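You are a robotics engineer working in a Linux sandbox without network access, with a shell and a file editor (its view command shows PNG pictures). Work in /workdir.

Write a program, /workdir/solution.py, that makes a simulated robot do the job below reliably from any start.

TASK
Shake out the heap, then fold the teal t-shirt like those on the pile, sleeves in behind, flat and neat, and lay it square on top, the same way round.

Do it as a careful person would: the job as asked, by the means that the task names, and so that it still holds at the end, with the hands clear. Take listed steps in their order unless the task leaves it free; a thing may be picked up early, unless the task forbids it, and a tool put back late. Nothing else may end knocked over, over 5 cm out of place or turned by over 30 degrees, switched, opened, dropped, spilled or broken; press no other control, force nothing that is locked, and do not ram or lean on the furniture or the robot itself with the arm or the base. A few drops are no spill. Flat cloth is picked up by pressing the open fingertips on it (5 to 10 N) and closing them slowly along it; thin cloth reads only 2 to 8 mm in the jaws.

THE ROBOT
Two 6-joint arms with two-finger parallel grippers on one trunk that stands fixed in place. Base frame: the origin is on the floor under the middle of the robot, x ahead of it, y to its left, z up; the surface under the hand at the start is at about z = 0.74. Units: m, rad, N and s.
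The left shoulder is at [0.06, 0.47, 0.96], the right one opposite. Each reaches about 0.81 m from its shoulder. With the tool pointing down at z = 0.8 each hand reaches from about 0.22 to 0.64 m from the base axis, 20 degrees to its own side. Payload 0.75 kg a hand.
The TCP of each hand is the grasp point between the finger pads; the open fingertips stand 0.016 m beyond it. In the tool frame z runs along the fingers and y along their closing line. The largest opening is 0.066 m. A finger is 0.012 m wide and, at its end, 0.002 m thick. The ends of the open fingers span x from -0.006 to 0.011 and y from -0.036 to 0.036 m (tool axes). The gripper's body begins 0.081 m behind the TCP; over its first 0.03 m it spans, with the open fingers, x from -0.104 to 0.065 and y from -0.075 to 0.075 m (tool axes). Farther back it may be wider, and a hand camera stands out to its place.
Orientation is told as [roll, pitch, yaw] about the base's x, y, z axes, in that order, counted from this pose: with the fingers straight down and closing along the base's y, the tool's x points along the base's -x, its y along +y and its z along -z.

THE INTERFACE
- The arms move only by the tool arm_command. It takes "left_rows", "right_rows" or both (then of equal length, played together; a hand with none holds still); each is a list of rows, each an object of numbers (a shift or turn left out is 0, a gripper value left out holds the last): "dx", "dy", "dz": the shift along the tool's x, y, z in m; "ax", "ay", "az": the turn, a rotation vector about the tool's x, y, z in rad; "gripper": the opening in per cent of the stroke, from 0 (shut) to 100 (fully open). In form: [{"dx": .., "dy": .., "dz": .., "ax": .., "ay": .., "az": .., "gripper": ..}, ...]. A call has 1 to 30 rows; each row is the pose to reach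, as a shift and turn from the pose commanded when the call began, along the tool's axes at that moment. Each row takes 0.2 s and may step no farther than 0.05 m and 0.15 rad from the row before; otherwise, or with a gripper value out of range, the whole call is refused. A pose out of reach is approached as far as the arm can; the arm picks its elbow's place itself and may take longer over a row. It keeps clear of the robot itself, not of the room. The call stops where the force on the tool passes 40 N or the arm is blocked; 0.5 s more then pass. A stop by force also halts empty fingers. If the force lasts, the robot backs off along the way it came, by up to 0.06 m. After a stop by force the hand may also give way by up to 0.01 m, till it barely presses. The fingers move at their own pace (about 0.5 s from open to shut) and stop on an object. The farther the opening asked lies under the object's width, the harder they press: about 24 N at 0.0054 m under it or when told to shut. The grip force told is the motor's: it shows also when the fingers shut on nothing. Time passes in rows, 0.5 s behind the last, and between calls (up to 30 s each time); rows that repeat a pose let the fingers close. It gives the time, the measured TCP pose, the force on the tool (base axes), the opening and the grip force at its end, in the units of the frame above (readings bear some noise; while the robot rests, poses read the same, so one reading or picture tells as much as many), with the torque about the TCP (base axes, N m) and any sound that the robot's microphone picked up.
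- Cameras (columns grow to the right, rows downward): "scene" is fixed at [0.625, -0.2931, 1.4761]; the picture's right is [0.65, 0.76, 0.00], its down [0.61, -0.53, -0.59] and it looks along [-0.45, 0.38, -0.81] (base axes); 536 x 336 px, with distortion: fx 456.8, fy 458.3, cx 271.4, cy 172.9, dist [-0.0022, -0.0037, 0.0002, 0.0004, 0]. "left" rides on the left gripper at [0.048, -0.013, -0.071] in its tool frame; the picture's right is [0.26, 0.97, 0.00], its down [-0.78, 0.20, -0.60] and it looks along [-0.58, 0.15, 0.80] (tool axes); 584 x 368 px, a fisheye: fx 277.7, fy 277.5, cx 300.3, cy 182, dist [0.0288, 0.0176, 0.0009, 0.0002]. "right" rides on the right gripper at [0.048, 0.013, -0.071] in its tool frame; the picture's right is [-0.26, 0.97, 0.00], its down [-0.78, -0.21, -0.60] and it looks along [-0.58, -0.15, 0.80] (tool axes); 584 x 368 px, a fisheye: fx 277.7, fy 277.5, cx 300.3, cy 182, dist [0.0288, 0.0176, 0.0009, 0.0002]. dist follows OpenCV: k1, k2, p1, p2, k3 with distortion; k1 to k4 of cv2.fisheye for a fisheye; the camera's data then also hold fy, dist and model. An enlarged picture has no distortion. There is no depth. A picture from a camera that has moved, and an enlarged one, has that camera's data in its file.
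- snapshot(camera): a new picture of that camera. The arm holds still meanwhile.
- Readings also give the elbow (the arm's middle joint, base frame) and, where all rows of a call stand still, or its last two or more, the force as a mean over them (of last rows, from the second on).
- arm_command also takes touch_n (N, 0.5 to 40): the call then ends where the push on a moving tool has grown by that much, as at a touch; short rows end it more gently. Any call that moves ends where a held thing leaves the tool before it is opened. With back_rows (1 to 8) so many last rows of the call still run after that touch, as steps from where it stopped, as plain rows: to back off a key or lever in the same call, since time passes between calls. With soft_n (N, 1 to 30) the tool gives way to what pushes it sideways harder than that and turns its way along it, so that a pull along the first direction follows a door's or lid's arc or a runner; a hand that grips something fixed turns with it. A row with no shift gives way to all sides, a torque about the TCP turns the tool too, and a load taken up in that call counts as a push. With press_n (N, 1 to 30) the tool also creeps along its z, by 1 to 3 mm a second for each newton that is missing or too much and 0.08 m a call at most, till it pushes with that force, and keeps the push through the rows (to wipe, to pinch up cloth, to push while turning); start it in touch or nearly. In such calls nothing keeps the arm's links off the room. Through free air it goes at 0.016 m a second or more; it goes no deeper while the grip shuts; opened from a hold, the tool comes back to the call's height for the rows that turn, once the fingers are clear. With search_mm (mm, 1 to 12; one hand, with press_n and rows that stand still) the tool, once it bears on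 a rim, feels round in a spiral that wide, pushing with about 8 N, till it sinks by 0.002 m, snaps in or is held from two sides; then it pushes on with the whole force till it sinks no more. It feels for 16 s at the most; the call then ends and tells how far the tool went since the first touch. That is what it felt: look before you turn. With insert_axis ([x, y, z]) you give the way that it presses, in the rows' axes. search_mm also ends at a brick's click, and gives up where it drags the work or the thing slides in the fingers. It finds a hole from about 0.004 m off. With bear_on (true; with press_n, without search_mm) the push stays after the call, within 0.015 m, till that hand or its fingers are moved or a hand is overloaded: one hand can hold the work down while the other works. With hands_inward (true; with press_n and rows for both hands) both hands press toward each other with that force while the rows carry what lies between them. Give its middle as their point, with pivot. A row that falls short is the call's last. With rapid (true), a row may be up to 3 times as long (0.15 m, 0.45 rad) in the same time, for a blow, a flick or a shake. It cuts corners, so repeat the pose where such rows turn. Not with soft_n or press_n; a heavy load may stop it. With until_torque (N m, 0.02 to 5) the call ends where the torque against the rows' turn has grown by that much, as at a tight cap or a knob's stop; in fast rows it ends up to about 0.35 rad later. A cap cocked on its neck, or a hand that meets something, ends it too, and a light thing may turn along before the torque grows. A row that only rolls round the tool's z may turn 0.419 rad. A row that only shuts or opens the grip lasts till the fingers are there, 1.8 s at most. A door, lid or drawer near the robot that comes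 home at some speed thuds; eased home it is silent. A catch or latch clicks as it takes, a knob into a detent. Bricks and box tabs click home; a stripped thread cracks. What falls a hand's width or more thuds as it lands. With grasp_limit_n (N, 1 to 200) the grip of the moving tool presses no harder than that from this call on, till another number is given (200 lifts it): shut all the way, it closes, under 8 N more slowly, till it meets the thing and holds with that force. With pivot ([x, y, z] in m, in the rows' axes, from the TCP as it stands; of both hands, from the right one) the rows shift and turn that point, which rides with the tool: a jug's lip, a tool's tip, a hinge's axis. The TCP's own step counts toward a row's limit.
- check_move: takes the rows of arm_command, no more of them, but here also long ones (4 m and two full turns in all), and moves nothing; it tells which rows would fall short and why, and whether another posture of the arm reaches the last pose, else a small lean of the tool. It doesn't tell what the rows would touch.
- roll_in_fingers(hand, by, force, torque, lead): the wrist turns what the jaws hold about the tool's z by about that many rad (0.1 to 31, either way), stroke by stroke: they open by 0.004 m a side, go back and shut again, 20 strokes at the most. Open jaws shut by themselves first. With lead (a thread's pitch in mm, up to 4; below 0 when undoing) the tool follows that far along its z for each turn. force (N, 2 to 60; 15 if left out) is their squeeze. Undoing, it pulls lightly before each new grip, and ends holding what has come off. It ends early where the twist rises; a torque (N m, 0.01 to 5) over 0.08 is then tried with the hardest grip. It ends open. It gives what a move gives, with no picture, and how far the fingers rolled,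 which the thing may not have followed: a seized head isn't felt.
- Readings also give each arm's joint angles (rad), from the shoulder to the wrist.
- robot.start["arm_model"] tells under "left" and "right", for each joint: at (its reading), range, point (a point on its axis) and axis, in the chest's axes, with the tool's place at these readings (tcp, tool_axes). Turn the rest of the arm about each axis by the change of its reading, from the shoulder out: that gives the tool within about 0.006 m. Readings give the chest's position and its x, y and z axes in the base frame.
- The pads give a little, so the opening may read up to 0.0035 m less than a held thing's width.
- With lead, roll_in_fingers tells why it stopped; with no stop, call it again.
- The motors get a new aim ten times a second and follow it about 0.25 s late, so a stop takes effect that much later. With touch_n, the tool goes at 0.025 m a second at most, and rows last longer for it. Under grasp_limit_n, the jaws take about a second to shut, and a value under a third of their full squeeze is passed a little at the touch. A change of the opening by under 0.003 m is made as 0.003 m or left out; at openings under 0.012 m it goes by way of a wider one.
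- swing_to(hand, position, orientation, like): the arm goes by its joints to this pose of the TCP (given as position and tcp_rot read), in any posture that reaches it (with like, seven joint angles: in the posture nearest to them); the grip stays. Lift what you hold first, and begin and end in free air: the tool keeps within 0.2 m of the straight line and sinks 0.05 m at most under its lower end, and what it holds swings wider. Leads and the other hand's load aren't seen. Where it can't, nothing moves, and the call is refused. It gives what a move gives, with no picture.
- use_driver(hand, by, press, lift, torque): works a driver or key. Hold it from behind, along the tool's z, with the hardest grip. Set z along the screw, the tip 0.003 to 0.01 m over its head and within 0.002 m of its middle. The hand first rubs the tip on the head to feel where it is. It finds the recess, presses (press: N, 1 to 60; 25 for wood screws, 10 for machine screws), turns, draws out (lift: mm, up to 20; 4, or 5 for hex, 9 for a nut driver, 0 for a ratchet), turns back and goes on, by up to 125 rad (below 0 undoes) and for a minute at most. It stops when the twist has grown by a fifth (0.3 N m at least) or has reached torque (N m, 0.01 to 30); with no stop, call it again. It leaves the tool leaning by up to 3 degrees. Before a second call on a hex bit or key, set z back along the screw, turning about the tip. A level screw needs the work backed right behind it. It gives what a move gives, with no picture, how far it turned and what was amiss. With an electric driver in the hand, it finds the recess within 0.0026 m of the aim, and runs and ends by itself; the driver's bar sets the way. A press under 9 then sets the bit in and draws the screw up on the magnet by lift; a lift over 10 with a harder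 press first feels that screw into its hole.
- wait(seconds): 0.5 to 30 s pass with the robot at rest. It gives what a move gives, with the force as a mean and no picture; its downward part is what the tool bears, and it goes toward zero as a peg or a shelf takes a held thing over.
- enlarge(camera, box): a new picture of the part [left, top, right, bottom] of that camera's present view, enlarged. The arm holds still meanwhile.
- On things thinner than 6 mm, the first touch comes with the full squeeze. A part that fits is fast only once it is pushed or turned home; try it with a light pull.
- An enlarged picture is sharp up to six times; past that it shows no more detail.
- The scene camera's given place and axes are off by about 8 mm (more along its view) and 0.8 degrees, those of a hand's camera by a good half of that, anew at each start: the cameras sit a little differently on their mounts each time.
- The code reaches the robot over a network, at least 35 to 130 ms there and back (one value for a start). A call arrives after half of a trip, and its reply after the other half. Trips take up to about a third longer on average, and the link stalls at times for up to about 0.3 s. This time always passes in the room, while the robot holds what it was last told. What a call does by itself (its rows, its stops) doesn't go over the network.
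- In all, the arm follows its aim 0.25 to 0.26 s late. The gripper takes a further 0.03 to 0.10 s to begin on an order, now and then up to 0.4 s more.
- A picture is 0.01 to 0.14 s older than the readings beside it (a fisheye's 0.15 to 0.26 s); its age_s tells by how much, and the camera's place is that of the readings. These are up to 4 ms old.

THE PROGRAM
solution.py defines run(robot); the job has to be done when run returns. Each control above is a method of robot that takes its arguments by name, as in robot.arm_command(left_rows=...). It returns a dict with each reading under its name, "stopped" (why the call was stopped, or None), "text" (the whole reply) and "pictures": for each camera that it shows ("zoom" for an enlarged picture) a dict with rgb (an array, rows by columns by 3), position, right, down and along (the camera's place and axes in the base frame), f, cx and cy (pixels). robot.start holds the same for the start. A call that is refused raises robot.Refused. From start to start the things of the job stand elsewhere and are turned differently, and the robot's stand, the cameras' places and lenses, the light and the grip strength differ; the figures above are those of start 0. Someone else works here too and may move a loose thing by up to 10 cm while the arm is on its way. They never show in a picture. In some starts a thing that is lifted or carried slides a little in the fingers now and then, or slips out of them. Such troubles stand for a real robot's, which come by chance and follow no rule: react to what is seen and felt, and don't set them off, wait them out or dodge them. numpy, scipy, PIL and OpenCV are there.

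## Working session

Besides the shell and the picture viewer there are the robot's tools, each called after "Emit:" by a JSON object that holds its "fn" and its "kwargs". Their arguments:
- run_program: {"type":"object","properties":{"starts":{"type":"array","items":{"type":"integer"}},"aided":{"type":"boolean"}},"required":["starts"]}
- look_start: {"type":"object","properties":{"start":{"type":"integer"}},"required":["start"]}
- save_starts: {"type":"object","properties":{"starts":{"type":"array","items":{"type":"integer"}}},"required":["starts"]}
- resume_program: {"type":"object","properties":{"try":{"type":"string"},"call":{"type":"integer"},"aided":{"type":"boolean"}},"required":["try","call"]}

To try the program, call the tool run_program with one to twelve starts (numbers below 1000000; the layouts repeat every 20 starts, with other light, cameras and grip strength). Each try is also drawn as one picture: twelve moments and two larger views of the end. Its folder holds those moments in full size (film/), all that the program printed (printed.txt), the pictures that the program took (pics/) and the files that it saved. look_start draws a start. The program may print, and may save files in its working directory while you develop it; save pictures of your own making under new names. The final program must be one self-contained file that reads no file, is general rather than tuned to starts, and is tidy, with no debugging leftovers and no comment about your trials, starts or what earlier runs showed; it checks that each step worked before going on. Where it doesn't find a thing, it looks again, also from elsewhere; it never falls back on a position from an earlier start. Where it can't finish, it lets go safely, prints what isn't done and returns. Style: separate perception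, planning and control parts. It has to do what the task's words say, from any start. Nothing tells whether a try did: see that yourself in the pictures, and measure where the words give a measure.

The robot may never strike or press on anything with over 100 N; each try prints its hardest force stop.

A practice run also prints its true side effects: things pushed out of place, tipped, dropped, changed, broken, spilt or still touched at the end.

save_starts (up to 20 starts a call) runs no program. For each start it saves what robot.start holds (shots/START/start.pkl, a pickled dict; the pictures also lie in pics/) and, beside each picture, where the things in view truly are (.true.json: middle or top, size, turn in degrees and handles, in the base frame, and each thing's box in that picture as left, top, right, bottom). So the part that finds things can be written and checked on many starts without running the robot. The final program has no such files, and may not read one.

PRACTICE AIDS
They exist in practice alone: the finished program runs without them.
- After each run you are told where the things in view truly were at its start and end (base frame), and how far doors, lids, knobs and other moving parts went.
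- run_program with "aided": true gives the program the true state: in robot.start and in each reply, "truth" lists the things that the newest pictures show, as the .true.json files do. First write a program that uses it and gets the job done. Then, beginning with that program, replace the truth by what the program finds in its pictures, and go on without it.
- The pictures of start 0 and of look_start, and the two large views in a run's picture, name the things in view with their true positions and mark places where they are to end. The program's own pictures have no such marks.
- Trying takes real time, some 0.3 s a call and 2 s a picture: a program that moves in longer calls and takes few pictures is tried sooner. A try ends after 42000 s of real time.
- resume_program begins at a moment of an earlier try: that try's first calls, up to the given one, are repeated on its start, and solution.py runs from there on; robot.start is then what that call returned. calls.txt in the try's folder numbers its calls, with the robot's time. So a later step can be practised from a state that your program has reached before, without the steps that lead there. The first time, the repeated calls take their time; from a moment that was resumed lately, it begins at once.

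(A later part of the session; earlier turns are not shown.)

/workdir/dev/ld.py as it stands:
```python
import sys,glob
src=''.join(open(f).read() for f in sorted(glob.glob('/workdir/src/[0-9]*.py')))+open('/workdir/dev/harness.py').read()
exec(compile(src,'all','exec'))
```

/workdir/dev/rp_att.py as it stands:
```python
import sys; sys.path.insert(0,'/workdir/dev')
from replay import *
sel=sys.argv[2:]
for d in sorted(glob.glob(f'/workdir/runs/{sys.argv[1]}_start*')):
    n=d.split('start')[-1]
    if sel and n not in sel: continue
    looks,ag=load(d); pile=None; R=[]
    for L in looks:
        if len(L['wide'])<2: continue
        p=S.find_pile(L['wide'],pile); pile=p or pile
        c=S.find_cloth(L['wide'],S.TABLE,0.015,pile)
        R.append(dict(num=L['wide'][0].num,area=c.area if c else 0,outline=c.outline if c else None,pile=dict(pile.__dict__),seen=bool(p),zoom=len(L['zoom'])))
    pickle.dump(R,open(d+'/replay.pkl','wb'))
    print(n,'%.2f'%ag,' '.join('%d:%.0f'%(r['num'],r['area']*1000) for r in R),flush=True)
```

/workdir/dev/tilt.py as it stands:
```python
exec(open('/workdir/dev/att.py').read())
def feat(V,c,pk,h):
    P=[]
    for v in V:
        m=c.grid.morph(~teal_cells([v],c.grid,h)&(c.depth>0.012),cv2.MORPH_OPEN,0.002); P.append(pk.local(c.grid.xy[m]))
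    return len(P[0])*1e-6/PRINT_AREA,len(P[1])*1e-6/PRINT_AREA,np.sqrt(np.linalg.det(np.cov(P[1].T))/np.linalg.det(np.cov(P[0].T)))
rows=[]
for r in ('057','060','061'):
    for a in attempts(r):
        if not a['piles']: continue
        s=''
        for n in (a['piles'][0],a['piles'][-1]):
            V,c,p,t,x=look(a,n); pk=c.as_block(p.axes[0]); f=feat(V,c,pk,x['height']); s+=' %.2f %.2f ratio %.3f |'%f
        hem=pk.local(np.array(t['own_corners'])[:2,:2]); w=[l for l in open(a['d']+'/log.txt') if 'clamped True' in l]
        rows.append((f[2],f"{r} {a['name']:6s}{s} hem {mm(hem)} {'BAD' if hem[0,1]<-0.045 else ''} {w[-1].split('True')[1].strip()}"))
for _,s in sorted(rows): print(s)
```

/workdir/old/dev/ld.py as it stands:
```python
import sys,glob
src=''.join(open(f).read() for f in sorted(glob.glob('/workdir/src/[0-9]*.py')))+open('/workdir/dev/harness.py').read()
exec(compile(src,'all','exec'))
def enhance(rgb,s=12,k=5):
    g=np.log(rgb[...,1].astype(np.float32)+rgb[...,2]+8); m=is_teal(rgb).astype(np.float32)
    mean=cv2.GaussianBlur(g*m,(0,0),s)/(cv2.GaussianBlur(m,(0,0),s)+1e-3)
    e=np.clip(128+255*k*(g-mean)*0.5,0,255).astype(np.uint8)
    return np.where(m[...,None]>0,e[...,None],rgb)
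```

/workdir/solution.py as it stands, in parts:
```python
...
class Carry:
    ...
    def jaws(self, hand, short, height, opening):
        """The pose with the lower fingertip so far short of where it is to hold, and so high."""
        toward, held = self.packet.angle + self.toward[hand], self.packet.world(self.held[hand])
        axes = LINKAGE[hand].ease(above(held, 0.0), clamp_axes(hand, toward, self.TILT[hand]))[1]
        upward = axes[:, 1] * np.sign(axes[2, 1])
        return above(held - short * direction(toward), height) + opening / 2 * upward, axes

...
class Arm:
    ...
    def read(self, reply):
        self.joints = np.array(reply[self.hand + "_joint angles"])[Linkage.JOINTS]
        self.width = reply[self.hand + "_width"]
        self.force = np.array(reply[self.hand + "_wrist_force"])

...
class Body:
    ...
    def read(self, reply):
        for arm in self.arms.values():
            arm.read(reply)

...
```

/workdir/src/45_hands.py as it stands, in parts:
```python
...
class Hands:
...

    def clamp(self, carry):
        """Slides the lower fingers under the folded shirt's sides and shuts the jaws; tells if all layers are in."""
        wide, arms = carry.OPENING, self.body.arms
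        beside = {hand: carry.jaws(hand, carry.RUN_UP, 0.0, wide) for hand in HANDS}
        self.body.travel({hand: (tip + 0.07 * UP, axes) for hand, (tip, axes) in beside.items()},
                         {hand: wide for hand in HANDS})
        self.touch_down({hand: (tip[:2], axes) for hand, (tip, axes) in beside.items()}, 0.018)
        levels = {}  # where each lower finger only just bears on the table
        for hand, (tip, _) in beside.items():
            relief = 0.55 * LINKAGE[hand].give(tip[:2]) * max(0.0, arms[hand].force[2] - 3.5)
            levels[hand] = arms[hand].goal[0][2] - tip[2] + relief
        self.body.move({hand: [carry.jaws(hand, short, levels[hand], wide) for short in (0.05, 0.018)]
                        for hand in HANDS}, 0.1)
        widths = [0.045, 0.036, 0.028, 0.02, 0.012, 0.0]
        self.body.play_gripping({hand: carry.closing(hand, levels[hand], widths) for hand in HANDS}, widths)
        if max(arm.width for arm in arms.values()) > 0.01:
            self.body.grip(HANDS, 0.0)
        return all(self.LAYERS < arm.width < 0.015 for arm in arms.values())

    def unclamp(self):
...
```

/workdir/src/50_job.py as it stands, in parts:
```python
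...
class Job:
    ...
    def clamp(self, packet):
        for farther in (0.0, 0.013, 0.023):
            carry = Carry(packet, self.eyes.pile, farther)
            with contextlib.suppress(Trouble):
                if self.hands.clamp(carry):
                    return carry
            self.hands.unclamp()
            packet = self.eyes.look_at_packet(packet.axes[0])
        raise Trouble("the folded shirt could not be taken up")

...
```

```bash
cd /workdir && cat src/[0-9]*.py > /tmp/sol_new.py && python3 -m py_compile /tmp/sol_new.py && cat dev/att.py | head -40 && timeout 550 python3 dev/tilt.py
```

```text
exec(open('/workdir/dev/ld.py').read())
import re
def attempts(*runs):
    out=[]
    for d in sorted(sum([glob.glob(f'/workdir/runs/{r}_start*') for r in runs],[])):
        s=d.split('start')[-1]; A=[]; looks=[]; H=False
        for l in open(d+'/log.txt'):
            if '# LOOK' in l: look=int(l.split()[2]); looks.append(look)
            if '# STRIP' in l: A.append({'d':d,'strip':look,'name':f'{s}/{len(A)}','stages':looks[-4:],'piles':[]})
            if '# STRIP' in l: H=True
            if '# pinched' in l and H: A[-1]['pinch']=eval(l.split('pinched')[1]); H=False
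            if '# ATTEMPT' in l and A: A[-1]['done']=1
            if '# PACKET' in l and A and 'done' not in A[-1]:
                if 'C' in A[-1]: A[-1]['final']=look; A[-1]['piles'].append(look)
                else: A[-1].setdefault('packet',look); A[-1]['last_packet']=look
            if '# FAULTS' in l and A and 'done' not in A[-1]: A[-1].setdefault('swept',look)
            if '# clamped True' in l: A[-1]['C']=1
        out+=A
    return out
def look(a,n): return load_look(f"{a['d']}/views_{(a[n] if isinstance(n,str) else n):03d}.pkl")
def flat_of(a): return Frame(*pickle.load(open(f"{a['d']}/state_{a['strip']}.pkl",'rb'))['keep']['flat'])
def tile(V,F,h,xr,w,step,text='',k=0,enh=False):
    G=Grid(xr,(-w,w),step); G.xy=F.world(G.xy); im=V[k].plan(G,h)[0]
    im=enhance(im,25,4) if enh else (255*(im/255.)**0.75).astype(np.uint8)
    im=np.ascontiguousarray(im[...,::-1]); cv2.putText(im,text,(2,12),0,0.45,(0,0,255)); return im
def sheet(T,n):
    T=T+[T[0]*0]*(-len(T)%n); cv2.imwrite('/workdir/m.png',np.vstack([np.hstack(T[i:i+n]) for i in range(0,len(T),n)]))
mm=lambda v:' '.join('%4d'%x for x in np.round(1000*np.ravel(v)))
def collar_of(V,c,pk,h):
    collar = resample(np.vstack([on_side(FRONT_COLLAR, -1)[:0:-1], FRONT_COLLAR]), 0.004)
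    places = np.mgrid[-0.02:0.021:0.004, -0.04:0.041:0.004].reshape(2, -1).T + [pk.length / 2, 0]
    seams = Stitching(V, c, h - 0.008).along(pk.world(collar + places[:, None])); return places[seams > seams.max() - 0.03].mean(0)
def calls(d):
    out={}; f=open(d+'/log.pkl','rb')
    while True:
        try: x=pickle.load(f); out[x[0]]=x
        except EOFError: return out
def tips(a,n,C):
    S=pickle.load(open(f"{a['d']}/state_{a['strip']}.pkl",'rb'))['arms']
    return {h:LINKAGE[h].forward(np.array(C[n][3][h+'_joint angles'])[Linkage.JOINTS]+S[h]['offsets']) for h in HANDS}
060 119/1  0.90 0.84 ratio 0.853 | 0.88 0.80 ratio 0.838 | hem  -43  -84   23  -36 BAD [0.0056, 0.007]
057 99/1   0.90 0.80 ratio 0.864 | 0.90 0.80 ratio 0.854 | hem    1  -70   67  -33 BAD [0.0061, 0.006]
061 125/0  1.01 0.92 ratio 0.903 | 0.98 0.88 ratio 0.886 | hem    0  -80   55  -30 BAD [0.0061, 0.0065]
057 90/0   0.97 0.92 ratio 0.901 | 0.98 0.94 ratio 0.905 | hem  -25  -90   43  -41 BAD [0.0054, 0.0054]
061 123/1  0.85 0.83 ratio 0.925 | 0.86 0.84 ratio 0.919 | hem -113  -94   45  -21 BAD [0.0078, 0.0063]
061 137/0  0.95 0.96 ratio 0.941 | 0.96 0.97 ratio 0.937 | hem   58   24   62  -36  [0.0071, 0.0064]
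061 139/0  0.98 0.95 ratio 0.952 | 0.98 0.96 ratio 0.951 | hem   56   -8   46  -20  [0.0078, 0.0087]
060 93/0   1.02 0.94 ratio 0.960 | 1.02 0.94 ratio 0.960 | hem   31   23   27  -26  [0.008, 0.0052]
057 88/0   0.96 0.92 ratio 0.962 | 0.96 0.93 ratio 0.963 | hem   43   38   31  -18  [0.0067, 0.0059]
060 102/1  1.16 1.00 ratio 0.961 | 1.17 1.00 ratio 0.964 | hem   31    7   25    1  [0.0086, 0.0062]
057 87/1   0.98 0.99 ratio 0.989 | 0.98 0.99 ratio 0.989 | hem   81   -2   61   -5  [0.006, 0.0085]
060 97/1   1.00 1.00 ratio 0.993 | 0.99 1.00 ratio 0.991 | hem   43   13   44  -36  [0.0054, 0.0084]
060 96/0   0.99 1.03 ratio 1.007 | 0.99 1.03 ratio 1.007 | hem   52    0   49  -29  [0.0084, 0.0072]
061 124/0  0.97 0.99 ratio 1.018 | 0.97 0.99 ratio 1.008 | hem   49  -10   41  -40  [0.0105, 0.0067]
061 138/0  1.02 1.00 ratio 1.016 | 1.03 1.00 ratio 1.009 | hem   74   17   56  -15  [0.0088, 0.0078]
061 122/1  1.01 1.02 ratio 1.010 | 1.02 1.03 ratio 1.011 | hem   42    2   35  -28  [0.0074, 0.0086]
061 123/0  1.00 1.07 ratio 1.012 | 1.01 1.08 ratio 1.013 | hem   61    1   49  -31  [0.0078, 0.0063]
057 86/0   1.02 1.02 ratio 1.009 | 1.02 1.04 ratio 1.014 | hem   58   15   36  -34  [0.0067, 0.0058]
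061 126/0  0.97 0.98 ratio 1.012 | 0.98 1.00 ratio 1.016 | hem   53   17   44  -38  [0.0067, 0.0067]
060 100/0  0.95 1.01 ratio 1.019 | 0.96 1.02 ratio 1.019 | hem   46    4   40  -29  [0.0084, 0.0062]
057 91/0   1.00 1.06 ratio 1.040 | 1.01 1.04 ratio 1.019 | hem   63   13   63  -26  [0.0059, 0.0063]
057 89/0   0.97 0.98 ratio 1.028 | 0.98 0.99 ratio 1.031 | hem   73    5   43  -23  [0.0089, 0.0066]
061 130/0  1.03 0.99 ratio 1.039 | 1.03 1.01 ratio 1.034 | hem   51   15   52  -22  [0.0088, 0.0075]
060 105/0  0.94 0.95 ratio 1.035 | 0.94 0.95 ratio 1.034 | hem   62    3   56  -50  [0.0083, 0.0069]
057 98/1   0.98 1.00 ratio 1.051 | 0.99 1.01 ratio 1.046 | hem   82    7   83  -35  [0.0099, 0.0062]
061 121/1  0.95 0.96 ratio 1.047 | 0.96 0.98 ratio 1.050 | hem   46    1   41  -18  [0.0066, 0.0066]
060 103/0  0.99 1.01 ratio 1.066 | 0.99 1.01 ratio 1.059 | hem   85    6   58  -31  [0.007, 0.007]
061 131/0  0.96 1.01 ratio 1.065 | 0.96 1.01 ratio 1.060 | hem   42  -19   39  -43  [0.0071, 0.0054]
057 85/0   1.03 1.04 ratio 1.062 | 1.05 1.06 ratio 1.061 | hem   62   37   35    9  [0.0069, 0.0046]
060 110/1  1.00 1.07 ratio 1.063 | 1.01 1.09 ratio 1.065 | hem   51    6   59  -13  [0.0112, 0.006]
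061 120/0  1.01 1.06 ratio 1.074 | 1.02 1.07 ratio 1.069 | hem   67  -18   51  -32  [0.0081, 0.0064]
060 101/0  0.97 1.10 ratio 1.092 | 0.98 1.13 ratio 1.101 | hem   41   24   36    9  [0.0084, 0.0051]
057 84/0   0.99 1.06 ratio 1.104 | 1.01 1.08 ratio 1.102 | hem   41   21   28  -22  [0.0092, 0.0057]
```

```bash
cd /workdir && python3 - <<'EOF'
p='src/45_hands.py'; s=open(p).read()
s=s.replace('''    def clamp(self, carry):
        """Slides the lower fingers under the folded shirt's sides and shuts the jaws; tells if all layers are in."""
''','''    def clamp(self, carry, spare):
        """Slides the lower fingers under the folded shirt's sides and shuts the jaws.

        Tells if all layers are in; the left jaws, which stand steeper, have to read that much to spare.
        """
''')
s=s.replace('''        return all(self.LAYERS < arm.width < 0.015 for arm in arms.values())
''','''        return (all(self.LAYERS < arm.width < 0.015 for arm in arms.values())
                and arms["left"].width > self.LAYERS + spare)
''')
open(p,'w').write(s)
p='src/50_job.py'; s=open(p).read()
s=s.replace('''        for farther in (0.0, 0.013, 0.023):''','''        for farther, spare in ((0.0, 0.002), (0.013, 0.0), (0.023, 0.0)):''').replace('self.hands.clamp(carry):','self.hands.clamp(carry, spare):')
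open(p,'w').write(s)
EOF
cat src/[0-9]*.py > solution.py && python3 -m py_compile solution.py && cp solution.py old/v065_solution.py && diff old/v063_solution.py solution.py; python3 -m pyflakes solution.py 2>&1 | head; awk 'length>120' solution.py | wc -l
```

```text
760,761c760,761
< def showing_print(view, cloth, height):
<     """The share of the print that the view shows; a pleat hides some of it."""
---
> def print_spots(view, cloth, height):
>     """The spots where the view shows the print; a pleat hides some of them."""
763c763,768
<     return cloth.grid.area(cloth.grid.morph(printed, cv2.MORPH_OPEN, 0.002)) / PRINT_AREA
---
>     spots = cloth.grid.xy[cloth.grid.morph(printed, cv2.MORPH_OPEN, 0.002)]
>     return spots[np.linalg.norm(spots - np.median(spots, 0), axis=1) < 0.062] if len(spots) else spots
> 
> 
> def spread_of(spots):
>     return float(np.sqrt(abs(np.linalg.det(np.cov(spots.T))))) if len(spots) > 2 else 0.0
775c780,783
<         self.print_share = min(showing_print(view, cloth, height) for view in views)
---
>         prints = [print_spots(view, cloth, height) for view in views]
>         self.print_share = min(map(len, prints)) * cloth.grid.step ** 2 / PRINT_AREA
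>         # Over a lump the print slopes, and so looks larger from one side than from the other.
>         self.slope = abs(spread_of(prints[1]) / (spread_of(prints[0]) + 1e-9) - 1.03)
800a809
>             "it does not lie flat": stacked and self.slope > 0.09 + 5 * slack,
1179c1188,1189
<     OPENING, DEPTH = 0.055, 0.038
---
>     OPENING = 0.055
>     DEPTH, RUN_UP = 0.038, 0.052  # how far inside the edges the jaws hold, and from how far they slide there
1182c1192
<     DRIFT = np.array([0.002, 0.003])  # how far it slides then, ahead and to the left
---
>     DRIFT = np.array([0.002, 0.002])  # how far it slides then, ahead and to the left
1225a1236,1240
>     def room(self):
>         """How far the pile is from the shirt, and from the back of the finger that comes down between them."""
>         finger = self.packet.world(self.held["left"] - self.RUN_UP * direction(self.toward["left"]))
>         return min(self.pile.clearance(self.packet.cloth.outline).min(), self.pile.clearance(finger) - 0.035)
> 
1305c1320
<             if (shifted(shift).clearance(packet.cloth.outline).min() > room
---
>             if (Carry(packet, shifted(shift)).room() > room
1782,1783c1797,1801
<     def clamp(self, carry):
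<         """Slides the lower fingers under the folded shirt's sides and shuts the jaws; tells if all layers are in."""
---
>     def clamp(self, carry, spare):
>         """Slides the lower fingers under the folded shirt's sides and shuts the jaws.
> 
>         Tells if all layers are in; the left jaws, which stand steeper, have to read that much to spare.
>         """
1785,1786c1803,1805
<         self.body.travel({hand: carry.jaws(hand, 0.052, 0.07, wide) for hand in HANDS}, {hand: wide for hand in HANDS})
<         beside = {hand: carry.jaws(hand, 0.052, 0.0, wide) for hand in HANDS}
---
>         beside = {hand: carry.jaws(hand, carry.RUN_UP, 0.0, wide) for hand in HANDS}
>         self.body.travel({hand: (tip + 0.07 * UP, axes) for hand, (tip, axes) in beside.items()},
>                          {hand: wide for hand in HANDS})
1798c1817,1818
<         return all(self.LAYERS < arm.width < 0.015 for arm in arms.values())
---
>         return (all(self.LAYERS < arm.width < 0.015 for arm in arms.values())
>                 and arms["left"].width > self.LAYERS + spare)
2007c2027
<         for farther in (0.0, 0.013, 0.023):
---
>         for farther, spare in ((0.0, 0.002), (0.013, 0.0), (0.023, 0.0)):
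2010c2030
<                 if self.hands.clamp(carry):
---
>                 if self.hands.clamp(carry, spare):
python3.13: No module named pyflakes
0
```

Emit:
{"fn": "run_program", "kwargs": {"starts": [186,198,199,189,181,185,197,190,182,187,192,194]}}

```text
start 186: the program ran to its end; ended at 360 s after 267 calls; force stops 0; side effects: none; picture: runs/067_start186/film.png
truly, at the start (base frame, m): teal t-shirt middle [0.455, -0.054, 0.771], its own corners (two of the hem, then the upper outer ends) [[0.464, -0.014, 0.741], [0.483, -0.064, 0.742], [0.467, -0.174, 0.741], [0.399, -0.017, 0.741]], the middle of its top edge [0.455, -0.078, 0.783], 20% lying open; folded teal t-shirt middle [0.469, 0.288, 0.771], turned -93.0 degrees; folded teal t-shirt middle [0.479, 0.288, 0.75], turned -96.0 degrees
truly, at the end (base frame, m): teal t-shirt middle [0.453, 0.277, 0.794], its own corners (two of the hem, then the upper outer ends) [[0.499, 0.296, 0.796], [0.497, 0.245, 0.792], [0.485, 0.311, 0.799], [0.477, 0.271, 0.794]], the middle of its top edge [0.562, 0.274, 0.786], 27% lying open
The shirt lies folded on the pile.

start 198: the program ran to its end; ended at 530 s after 389 calls; force stops 0; side effects: none; picture: runs/067_start198/film.png
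truly, at the start (base frame, m): teal t-shirt middle [0.455, -0.054, 0.771], its own corners (two of the hem, then the upper outer ends) [[0.464, -0.014, 0.741], [0.483, -0.064, 0.742], [0.467, -0.174, 0.741], [0.399, -0.017, 0.741]], the middle of its top edge [0.455, -0.078, 0.783], 20% lying open; folded teal t-shirt middle [0.454, 0.284, 0.771], turned -65.0 degrees; folded teal t-shirt middle [0.461, 0.29, 0.75], turned -68.0 degrees
truly, at the end (base frame, m): teal t-shirt middle [0.431, 0.279, 0.793], its own corners (two of the hem, then the upper outer ends) [[0.482, 0.333, 0.787], [0.507, 0.252, 0.787], [0.422, 0.338, 0.796], [0.473, 0.287, 0.786]], the middle of its top edge [0.528, 0.343, 0.786], 30% lying open
The shirt lies folded on the pile.

start 199: the program ran to its end; ended at 779 s after 549 calls; force stops 0; side effects: none; picture: runs/067_start199/film.png
truly, at the start (base frame, m): teal t-shirt middle [0.455, -0.054, 0.771], its own corners (two of the hem, then the upper outer ends) [[0.464, -0.014, 0.741], [0.483, -0.064, 0.742], [0.467, -0.174, 0.741], [0.399, -0.017, 0.741]], the middle of its top edge [0.455, -0.078, 0.783], 20% lying open; folded teal t-shirt middle [0.475, 0.303, 0.771], turned -90.0 degrees; folded teal t-shirt middle [0.486, 0.306, 0.75], turned -92.0 degrees
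truly, at the end (base frame, m): teal t-shirt middle [0.463, 0.293, 0.794], its own corners (two of the hem, then the upper outer ends) [[0.549, 0.281, 0.793], [0.532, 0.263, 0.795], [0.491, 0.347, 0.796], [0.48, 0.285, 0.792]], the middle of its top edge [0.567, 0.28, 0.783], 27% lying open
The shirt lies folded on the pile.

start 189: the program ran to its end; ended at 808 s after 562 calls; force stops 0; side effects: none; picture: runs/067_start189/film.png
truly, at the start (base frame, m): teal t-shirt middle [0.463, -0.061, 0.772], its own corners (two of the hem, then the upper outer ends) [[0.376, -0.068, 0.742], [0.449, -0.056, 0.741], [0.509, -0.159, 0.741], [0.405, 0.015, 0.741]], the middle of its top edge [0.551, -0.084, 0.742], 21% lying open; folded teal t-shirt middle [0.392, 0.261, 0.771], turned -85.0 degrees; folded teal t-shirt middle [0.404, 0.268, 0.75], turned -88.0 degrees
truly, at the end (base frame, m): teal t-shirt middle [0.382, 0.238, 0.794], its own corners (two of the hem, then the upper outer ends) [[0.431, 0.235, 0.791], [0.421, 0.216, 0.796], [0.415, 0.279, 0.796], [0.43, 0.223, 0.793]], the middle of its top edge [0.472, 0.235, 0.783], 26% lying open
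The shirt lies folded on the pile.

start 181: the program ran to its end; ended at 613 s after 417 calls; force stops 0; side effects: none; picture: runs/067_start181/film.png
truly, at the start (base frame, m): teal t-shirt middle [0.463, -0.061, 0.772], its own corners (two of the hem, then the upper outer ends) [[0.376, -0.068, 0.742], [0.449, -0.056, 0.741], [0.509, -0.159, 0.741], [0.405, 0.015, 0.741]], the middle of its top edge [0.551, -0.084, 0.742], 21% lying open; folded teal t-shirt middle [0.454, 0.253, 0.771], turned -82.0 degrees; folded teal t-shirt middle [0.465, 0.264, 0.75], turned -84.0 degrees
truly, at the end (base frame, m): teal t-shirt middle [0.432, 0.255, 0.793], its own corners (two of the hem, then the upper outer ends) [[0.499, 0.274, 0.791], [0.488, 0.243, 0.787], [0.448, 0.298, 0.795], [0.473, 0.25, 0.787]], the middle of its top edge [0.546, 0.277, 0.783], 28% lying open
The shirt lies folded on the pile.

start 185: the program ran to its end; ended at 513 s after 402 calls; force stops 0; side effects: none; picture: runs/067_start185/film.png
truly, at the start (base frame, m): teal t-shirt middle [0.475, -0.086, 0.771], its own corners (two of the hem, then the upper outer ends) [[0.466, -0.126, 0.741], [0.447, -0.076, 0.742], [0.463, 0.034, 0.741], [0.531, -0.123, 0.741]], the middle of its top edge [0.475, -0.062, 0.783], 20% lying open; folded teal t-shirt middle [0.475, 0.276, 0.771], turned -94.0 degrees; folded teal t-shirt middle [0.485, 0.276, 0.75], turned -97.0 degrees
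truly, at the end (base frame, m): teal t-shirt middle [0.462, 0.283, 0.794], its own corners (two of the hem, then the upper outer ends) [[0.517, 0.296, 0.789], [0.501, 0.237, 0.794], [0.492, 0.332, 0.797], [0.53, 0.27, 0.788]], the middle of its top edge [0.573, 0.288, 0.792], 28% lying open
The shirt lies folded on the pile.

start 197: the program ran to its end; ended at 478 s after 360 calls; force stops 0; side effects: none; picture: runs/067_start197/film.png
truly, at the start (base frame, m): teal t-shirt middle [0.464, -0.061, 0.772], its own corners (two of the hem, then the upper outer ends) [[0.376, -0.068, 0.742], [0.449, -0.056, 0.741], [0.509, -0.159, 0.741], [0.405, 0.015, 0.741]], the middle of its top edge [0.551, -0.084, 0.742], 21% lying open; folded teal t-shirt middle [0.476, 0.297, 0.771], turned -99.0 degrees; folded teal t-shirt middle [0.486, 0.294, 0.75], turned -101.0 degrees
truly, at the end (base frame, m): teal t-shirt middle [0.465, 0.295, 0.792], its own corners (two of the hem, then the upper outer ends) [[0.529, 0.293, 0.791], [0.516, 0.272, 0.792], [0.519, 0.325, 0.794], [0.512, 0.274, 0.793]], the middle of its top edge [0.577, 0.275, 0.783], 31% lying open
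The shirt lies folded on the pile.

start 190: the program ran to its end; ended at 1174 s after 860 calls; force stops 0; side effects: none; picture: runs/067_start190/film.png
truly, at the start (base frame, m): teal t-shirt middle [0.467, -0.079, 0.772], its own corners (two of the hem, then the upper outer ends) [[0.554, -0.072, 0.742], [0.481, -0.084, 0.741], [0.421, 0.019, 0.741], [0.525, -0.155, 0.741]], the middle of its top edge [0.379, -0.056, 0.742], 21% lying open; folded teal t-shirt middle [0.453, 0.283, 0.771], turned -59.0 degrees; folded teal t-shirt middle [0.459, 0.288, 0.75], turned -61.0 degrees
truly, at the end (base frame, m): teal t-shirt middle [0.453, 0.26, 0.793], its own corners (two of the hem, then the upper outer ends) [[0.498, 0.288, 0.787], [0.532, 0.253, 0.79], [0.449, 0.318, 0.804], [0.498, 0.27, 0.786]], the middle of its top edge [0.542, 0.318, 0.791], 30% lying open
The shirt lies folded on the pile.

start 182: the program ran to its end; ended at 599 s after 413 calls; force stops 0; side effects: none; picture: runs/067_start182/film.png
truly, at the start (base frame, m): teal t-shirt middle [0.455, -0.054, 0.771], its own corners (two of the hem, then the upper outer ends) [[0.464, -0.014, 0.741], [0.483, -0.064, 0.742], [0.467, -0.174, 0.741], [0.399, -0.017, 0.741]], the middle of its top edge [0.455, -0.078, 0.783], 20% lying open; folded teal t-shirt middle [0.479, 0.263, 0.771], turned -107.0 degrees; folded teal t-shirt middle [0.489, 0.265, 0.75], turned -109.0 degrees
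truly, at the end (base frame, m): teal t-shirt middle [0.463, 0.263, 0.794], its own corners (two of the hem, then the upper outer ends) [[0.52, 0.277, 0.787], [0.518, 0.239, 0.789], [0.499, 0.25, 0.789], [0.503, 0.292, 0.795]], the middle of its top edge [0.574, 0.246, 0.789], 29% lying open
The shirt lies folded on the pile.

start 187: the program ran to its end; ended at 402 s after 297 calls; force stops 0; side effects: none; picture: runs/067_start187/film.png
truly, at the start (base frame, m): teal t-shirt middle [0.464, -0.061, 0.772], its own corners (two of the hem, then the upper outer ends) [[0.376, -0.068, 0.742], [0.449, -0.056, 0.741], [0.509, -0.159, 0.741], [0.405, 0.015, 0.741]], the middle of its top edge [0.551, -0.084, 0.742], 21% lying open; folded teal t-shirt middle [0.422, 0.251, 0.771], turned -101.0 degrees; folded teal t-shirt middle [0.431, 0.249, 0.75], turned -103.0 degrees
truly, at the end (base frame, m): teal t-shirt middle [0.411, 0.252, 0.793], its own corners (two of the hem, then the upper outer ends) [[0.479, 0.235, 0.793], [0.466, 0.208, 0.79], [0.443, 0.295, 0.795], [0.441, 0.261, 0.793]], the middle of its top edge [0.516, 0.233, 0.783], 28% lying open
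The shirt lies folded on the pile.

start 192: the program ran to its end; ended at 461 s after 311 calls; force stops 0; side effects: none; picture: runs/067_start192/film.png
truly, at the start (base frame, m): teal t-shirt middle [0.455, -0.054, 0.771], its own corners (two of the hem, then the upper outer ends) [[0.464, -0.014, 0.741], [0.483, -0.064, 0.742], [0.467, -0.174, 0.741], [0.399, -0.017, 0.741]], the middle of its top edge [0.455, -0.078, 0.783], 20% lying open; folded teal t-shirt middle [0.446, 0.287, 0.771], turned -94.0 degrees; folded teal t-shirt middle [0.456, 0.286, 0.75], turned -97.0 degrees
truly, at the end (base frame, m): teal t-shirt middle [0.429, 0.276, 0.794], its own corners (two of the hem, then the upper outer ends) [[0.496, 0.273, 0.793], [0.486, 0.24, 0.788], [0.44, 0.261, 0.794], [0.457, 0.266, 0.793]], the middle of its top edge [0.542, 0.266, 0.787], 27% lying open
The shirt lies folded on the pile.

start 194: the program ran to its end; ended at 1541 s after 1056 calls; force stops 0; side effects: none; picture: runs/067_start194/film.png
truly, at the start (base frame, m): teal t-shirt middle [0.455, -0.054, 0.771], its own corners (two of the hem, then the upper outer ends) [[0.464, -0.014, 0.741], [0.483, -0.064, 0.742], [0.467, -0.174, 0.741], [0.399, -0.017, 0.741]], the middle of its top edge [0.455, -0.078, 0.783], 20% lying open; folded teal t-shirt middle [0.411, 0.252, 0.771], turned -82.0 degrees; folded teal t-shirt middle [0.422, 0.262, 0.75], turned -85.0 degrees
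truly, at the end (base frame, m): teal t-shirt middle [0.391, 0.232, 0.793], its own corners (two of the hem, then the upper outer ends) [[0.453, 0.24, 0.791], [0.44, 0.2, 0.792], [0.401, 0.284, 0.798], [0.43, 0.217, 0.792]], the middle of its top edge [0.506, 0.254, 0.784], 28% lying open
The shirt lies folded on the pile.
```

Emit:
{"fn": "save_starts", "kwargs": {"starts": [186,198,199,189,181,185,197,190,182,187,192,194]}}

```text
shots/186: start.pkl, pics/000_scene.true.json, pics/000_right.true.json, pics/000_left.true.json
shots/198: start.pkl, pics/000_scene.true.json, pics/000_right.true.json, pics/000_left.true.json
shots/199: start.pkl, pics/000_scene.true.json, pics/000_right.true.json, pics/000_left.true.json
shots/189: start.pkl, pics/000_scene.true.json, pics/000_right.true.json, pics/000_left.true.json
shots/181: start.pkl, pics/000_scene.true.json, pics/000_right.true.json, pics/000_left.true.json
shots/185: start.pkl, pics/000_scene.true.json, pics/000_right.true.json, pics/000_left.true.json
shots/197: start.pkl, pics/000_scene.true.json, pics/000_right.true.json, pics/000_left.true.json
shots/190: start.pkl, pics/000_scene.true.json, pics/000_right.true.json, pics/000_left.true.json
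shots/182: start.pkl, pics/000_scene.true.json, pics/000_right.true.json, pics/000_left.true.json
shots/187: start.pkl, pics/000_scene.true.json, pics/000_right.true.json, pics/000_left.true.json
shots/192: start.pkl, pics/000_scene.true.json, pics/000_right.true.json, pics/000_left.true.json
shots/194: start.pkl, pics/000_scene.true.json, pics/000_right.true.json, pics/000_left.true.json
```

```bash
cd /workdir && cat dev/ends.py && ls runs/067_start186 runs/067_start186/film
```

```text
import sys,glob,cv2,numpy as np
T=[]
for d in sorted(glob.glob(f'/workdir/runs/{sys.argv[1]}_start*')):
    Z=sorted(glob.glob(d+'/pics/*_zoom.png'),key=lambda f:int(f.split('/')[-1].split('_')[0]))[-2:]
    for f in Z:
        im=cv2.imread(f); h,w=im.shape[:2]; im=im[int(h*.12):int(h*.9),int(w*.12):int(w*.88)]; k=310/max(im.shape[:2]); im=cv2.resize(im,None,fx=k,fy=k,interpolation=cv2.INTER_AREA)
        o=np.zeros((310,310,3),np.uint8); o[:im.shape[0],:im.shape[1]]=(255*(im/255.)**0.75)[:310,:310]; cv2.putText(o,d.split('start')[-1],(2,14),0,0.5,(0,0,255)); T.append(o)
T+=[T[0]*0]*(-len(T)%6)
cv2.imwrite('/workdir/m.png',np.vstack([np.hstack(T[i:i+6]) for i in range(0,len(T),6)]))
runs/067_start186:
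calls.txt
film
film.png
pics
printed.txt
solution.py

runs/067_start186/film:
00_0s.png
01_19s.png
02_42s.png
03_80s.png
04_99s.png
05_121s.png
06_152s.png
07_181s.png
08_212s.png
09_252s.png
10_312s.png
11_360s.png
```

```bash
cd /workdir && (python3 dev/measure.py 067 186 198 199 189 181 185 > /tmp/a.txt 2>&1 & python3 dev/measure.py 067 197 190 182 187 192 194 > /tmp/b.txt 2>&1; wait); cat /tmp/a.txt /tmp/b.txt; python3 dev/ends.py 067
```

```text
181 pile [211 175] table [223 181] on [219 180] end [223 179] shift by print [-1  6] turn -0.7 corner 8 out 13 sticks 9 collar 0.64 1 print 2 1.00 pushed [-35 -56] left [-13   0] 2.8
185 pile [212 173] table [223 173] on [222 178] end [225 177] shift by print [-11   2] turn 2.6 corner 17 out 14 sticks 4 collar 0.72 9 print 3 1.00 pushed [-85 -29] left [-6  5] 9.7
186 pile [214 175] table [215 174] on [214 175] end [221 174] shift by print [-5  0] turn -4.4 corner 14 out 8 sticks 8 collar 0.77 6 print 5 0.98 pushed [-85 -43] left [-14 -12] -4.2
189 pile [212 174] table [237 172] on [225 169] end [225 169] shift by print [ 1 -1] turn -2.0 corner 17 out 12 sticks 9 collar 0.38 4 print 0 1.00 pushed [  1 -13] left [ -1 -25] -2.3
198 pile [210 173] table [220 178] on [216 180] end [217 179] shift by print [-6  2] turn -0.1 corner 5 out 10 sticks 6 collar 0.57 5 print 6 1.04 pushed [-72 -71] left [-12  -1] 11.3
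199 pile [211 175] table [213 179] on [217 176] end [222 175] shift by print [3 3] turn -1.6 corner 6 out 9 sticks 10 collar 0.69 3 print 8 0.98 pushed [-65 -77] left [-11 -12] -2.4
182 pile [213 174] table [219 173] on [221 180] end [218 181] shift by print [-12  -4] turn 0.9 corner 11 out 13 sticks 6 collar 0.75 0 print 4 1.02 pushed [-82 -14] left [-5 -3] 9.6
187 pile [210 174] table [221 176] on [218 184] end [218 184] shift by print [3 8] turn -2.1 corner 11 out 10 sticks 4 collar 0.61 17 print 8 0.98 pushed [-2 -3] left [ 2 -6] -4.7
190 pile [208 174] table [227 180] on [224 186] end [225 186] shift by print [-6  4] turn 1.4 corner 11 out 14 sticks 6 collar 0.93 3 print 0 0.98 pushed [-72 -65] left [ 10 -19] 0.0
192 pile [211 174] table [216 177] on [214 179] end [217 179] shift by print [-5  1] turn -3.7 corner 16 out 11 sticks 5 collar 0.61 4 print 4 0.99 pushed [-36 -47] left [ -6 -14] -3.1
194 pile [212 173] table [229 174] on [222 179] end [221 179] shift by print [-11   9] turn 1.0 corner 13 out 14 sticks 4 collar 0.59 7 print 1 0.97 pushed [  2 -25] left [ -4 -21] 0.7
197 pile [211 174] table [220 186] on [218 194] end [221 193] shift by print [-3  2] turn -0.9 corner 13 out 13 sticks 4 collar 0.77 7 print 3 0.95 pushed [-70 -44] left [-2 -5] -1.5
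```

View /workdir/m.png

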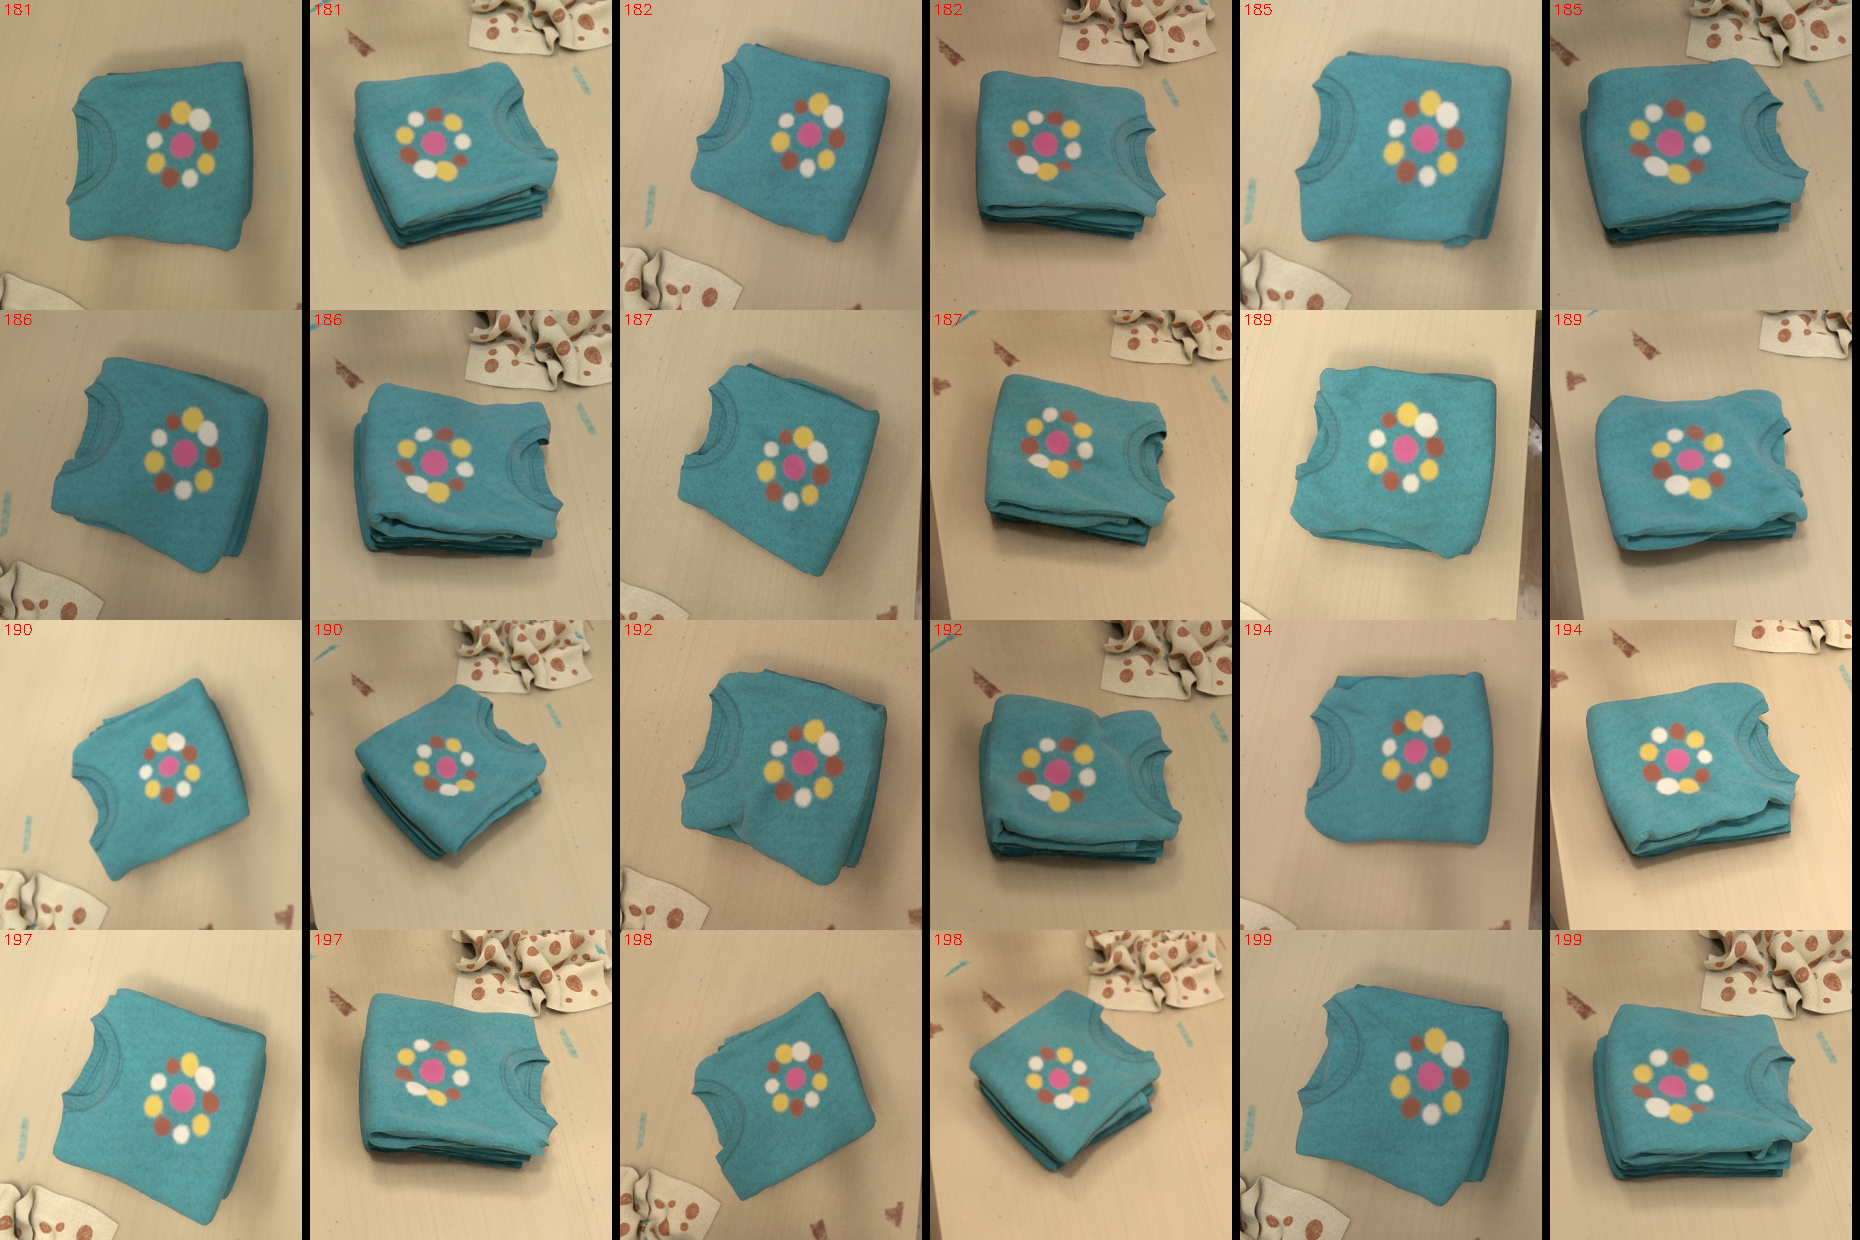

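```bash
cd /workdir && (python3 dev/rp_att.py 067 186 198 199 189 181 185 192 > /tmp/a.txt 2>&1 & python3 dev/rp_att.py 067 197 190 182 187 194 > /tmp/b.txt 2>&1; wait); cat /tmp/a.txt /tmp/b.txt; python3 - <<'EOF'
import cv2,numpy as np
cv2.imwrite('/workdir/m1.png',np.vstack([cv2.imread(f'/workdir/dev/end_067_{n}.png') for n in (189,192,185,194)]))
EOF
cat dev/rp_rej.py
```

```text
181 0.92 49:27 67:42 86:50 105:95 124:105 144:91 162:28 179:43 195:52 214:94 233:97 252:108 271:126 284:114 297:100 311:130 331:89 344:79 357:65 371:31 380:39 392:39 404:39 433:0 445:0 458:0
185 0.92 48:26 65:29 84:60 104:99 125:122 145:127 157:114 169:107 184:126 197:115 212:127 231:129 243:114 256:99 271:131 291:93 303:79 316:66 331:29 340:34 348:37 361:37 374:37 386:37 416:0 429:0 440:0
186 0.91 49:25 66:54 87:126 107:128 121:110 133:101 148:130 168:91 180:78 193:65 209:31 217:36 230:36 243:36 273:0 287:0 299:0
189 0.92 48:27 65:41 84:51 105:93 126:108 145:122 170:127 183:118 195:104 210:124 229:129 241:117 253:107 267:129 278:120 291:132 312:90 324:77 336:64 351:30 359:30 368:31 373:31 389:36 404:54 422:104 440:113 458:97 475:111 493:135 513:95 525:81 536:64 551:32 559:36 567:40 579:40 608:0
192 0.93 49:24 66:48 84:48 104:96 124:103 143:116 162:123 174:109 186:96 200:127 221:92 233:79 245:63 260:30 269:35 281:36 293:35 323:0 334:0 347:0
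198 0.91 49:23 66:44 85:41 105:82 126:91 145:94 164:107 184:117 203:124 222:121 234:109 247:91 262:130 281:94 294:80 306:67 321:31 329:34 338:37 349:37 363:37 374:37 404:0 418:0 429:0
199 0.92 49:25 67:50 91:43 109:56 130:95 151:119 175:127 189:117 202:105 217:131 240:90 252:79 264:65 280:32 288:39 297:39 302:39 314:25 340:45 355:53 373:89 392:128 409:127 421:112 434:99 448:132 467:91 479:76 491:63 506:33 514:36 527:36 540:36 569:0 581:0 595:0
182 0.91 49:25 79:51 96:49 117:94 138:28 154:29 171:44 190:92 208:105 227:97 247:107 266:122 277:114 289:103 304:131 324:94 337:79 349:65 364:31 372:37 385:37 398:37 428:0 441:0 453:0
187 0.91 48:27 66:34 84:52 104:100 124:114 144:106 162:112 181:128 194:118 206:102 221:132 241:94 254:81 267:67 282:32 291:37 302:37 331:0
190 0.91 49:26 66:48 85:52 104:100 123:108 144:95 163:103 182:128 195:119 208:106 223:133 243:92 256:80 268:66 283:32 292:36 300:37 306:38 321:36 337:55 356:80 375:97 393:103 411:126 422:113 435:100 449:129 468:91 479:78 492:62 506:31 515:37 526:37 540:37 570:0 584:0 595:0 600:0 603:0 617:20 620:20 635:32 649:51 667:81 685:123 703:96 721:104 740:122 755:108 767:92 782:127 800:95 812:82 825:66 839:31 847:38 859:38 872:38 901:0 914:0
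194 0.91 49:24 72:33 89:36 118:49 141:80 161:131 181:126 194:117 208:105 220:129 233:117 246:129 266:90 278:73 291:60 306:28 315:34 320:34 335:32 352:59 370:105 389:99 406:112 424:131 435:121 447:101 460:133 472:124 486:133 509:88 520:73 533:58 547:29 556:33 564:37 576:37 604:0 615:0 621:0 624:0 637:18 640:18 655:38 669:59 686:95 704:86 723:27 738:53 752:44 767:32 792:54 807:43 823:54 841:57 855:55 870:32 887:54 904:72 923:92 940:96 959:124 971:106 983:89 997:129 1016:92 1028:78 1040:63 1054:30 1062:36 1074:36 1085:37 1114:0
197 0.91 48:27 68:33 86:53 107:98 127:44 145:46 165:90 183:108 203:131 223:135 234:121 249:134 269:93 281:82 294:67 309:32 318:40 330:40 343:40 372:0 384:0 397:0
import sys; sys.path.insert(0,'/workdir/dev')
from rp_carry import *
T=[]
for a in sys.argv[1:]:
    run,n,*nums=a.split(':'); d=f'/workdir/runs/{run}_start{n}'; looks,_=load(d); R=pickle.load(open(d+'/replay.pkl','rb'))
    for num in nums:
        k=[r['num'] for r in R].index(int(num)); pile=block(R[k]['pile'])
        pk=packet(looks[k],R[k]['outline'],0.02,np.array([1.,0]),pile)
        print(n,num,desc(pk,pile),pk.faults(pile,0.0))
        j=k
        while R[j]['area']<0.05: j-=1
        col=[ortho(looks[j]['zoom'][1],S.Frame(R[j]['outline'].mean(0),pk.angle),0.008,0.24,0.0024)[0],ortho(looks[j+1]['zoom'][1],pk,0.02,0.14,0.0014)[0],ortho(looks[k]['zoom'][1],pk,0.02,0.14,0.0014)[0]]
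        cv2.putText(col[0],f'{n}:{num}',(2,14),0,0.5,(0,0,255)); T.append(np.vstack([c[:199,:199] for c in col]))
T+=[T[0]*0]*(-len(T)%8)
cv2.imwrite('/workdir/m.png',np.vstack([np.hstack(T[i:i+8]) for i in range(0,len(T),8)]))
```

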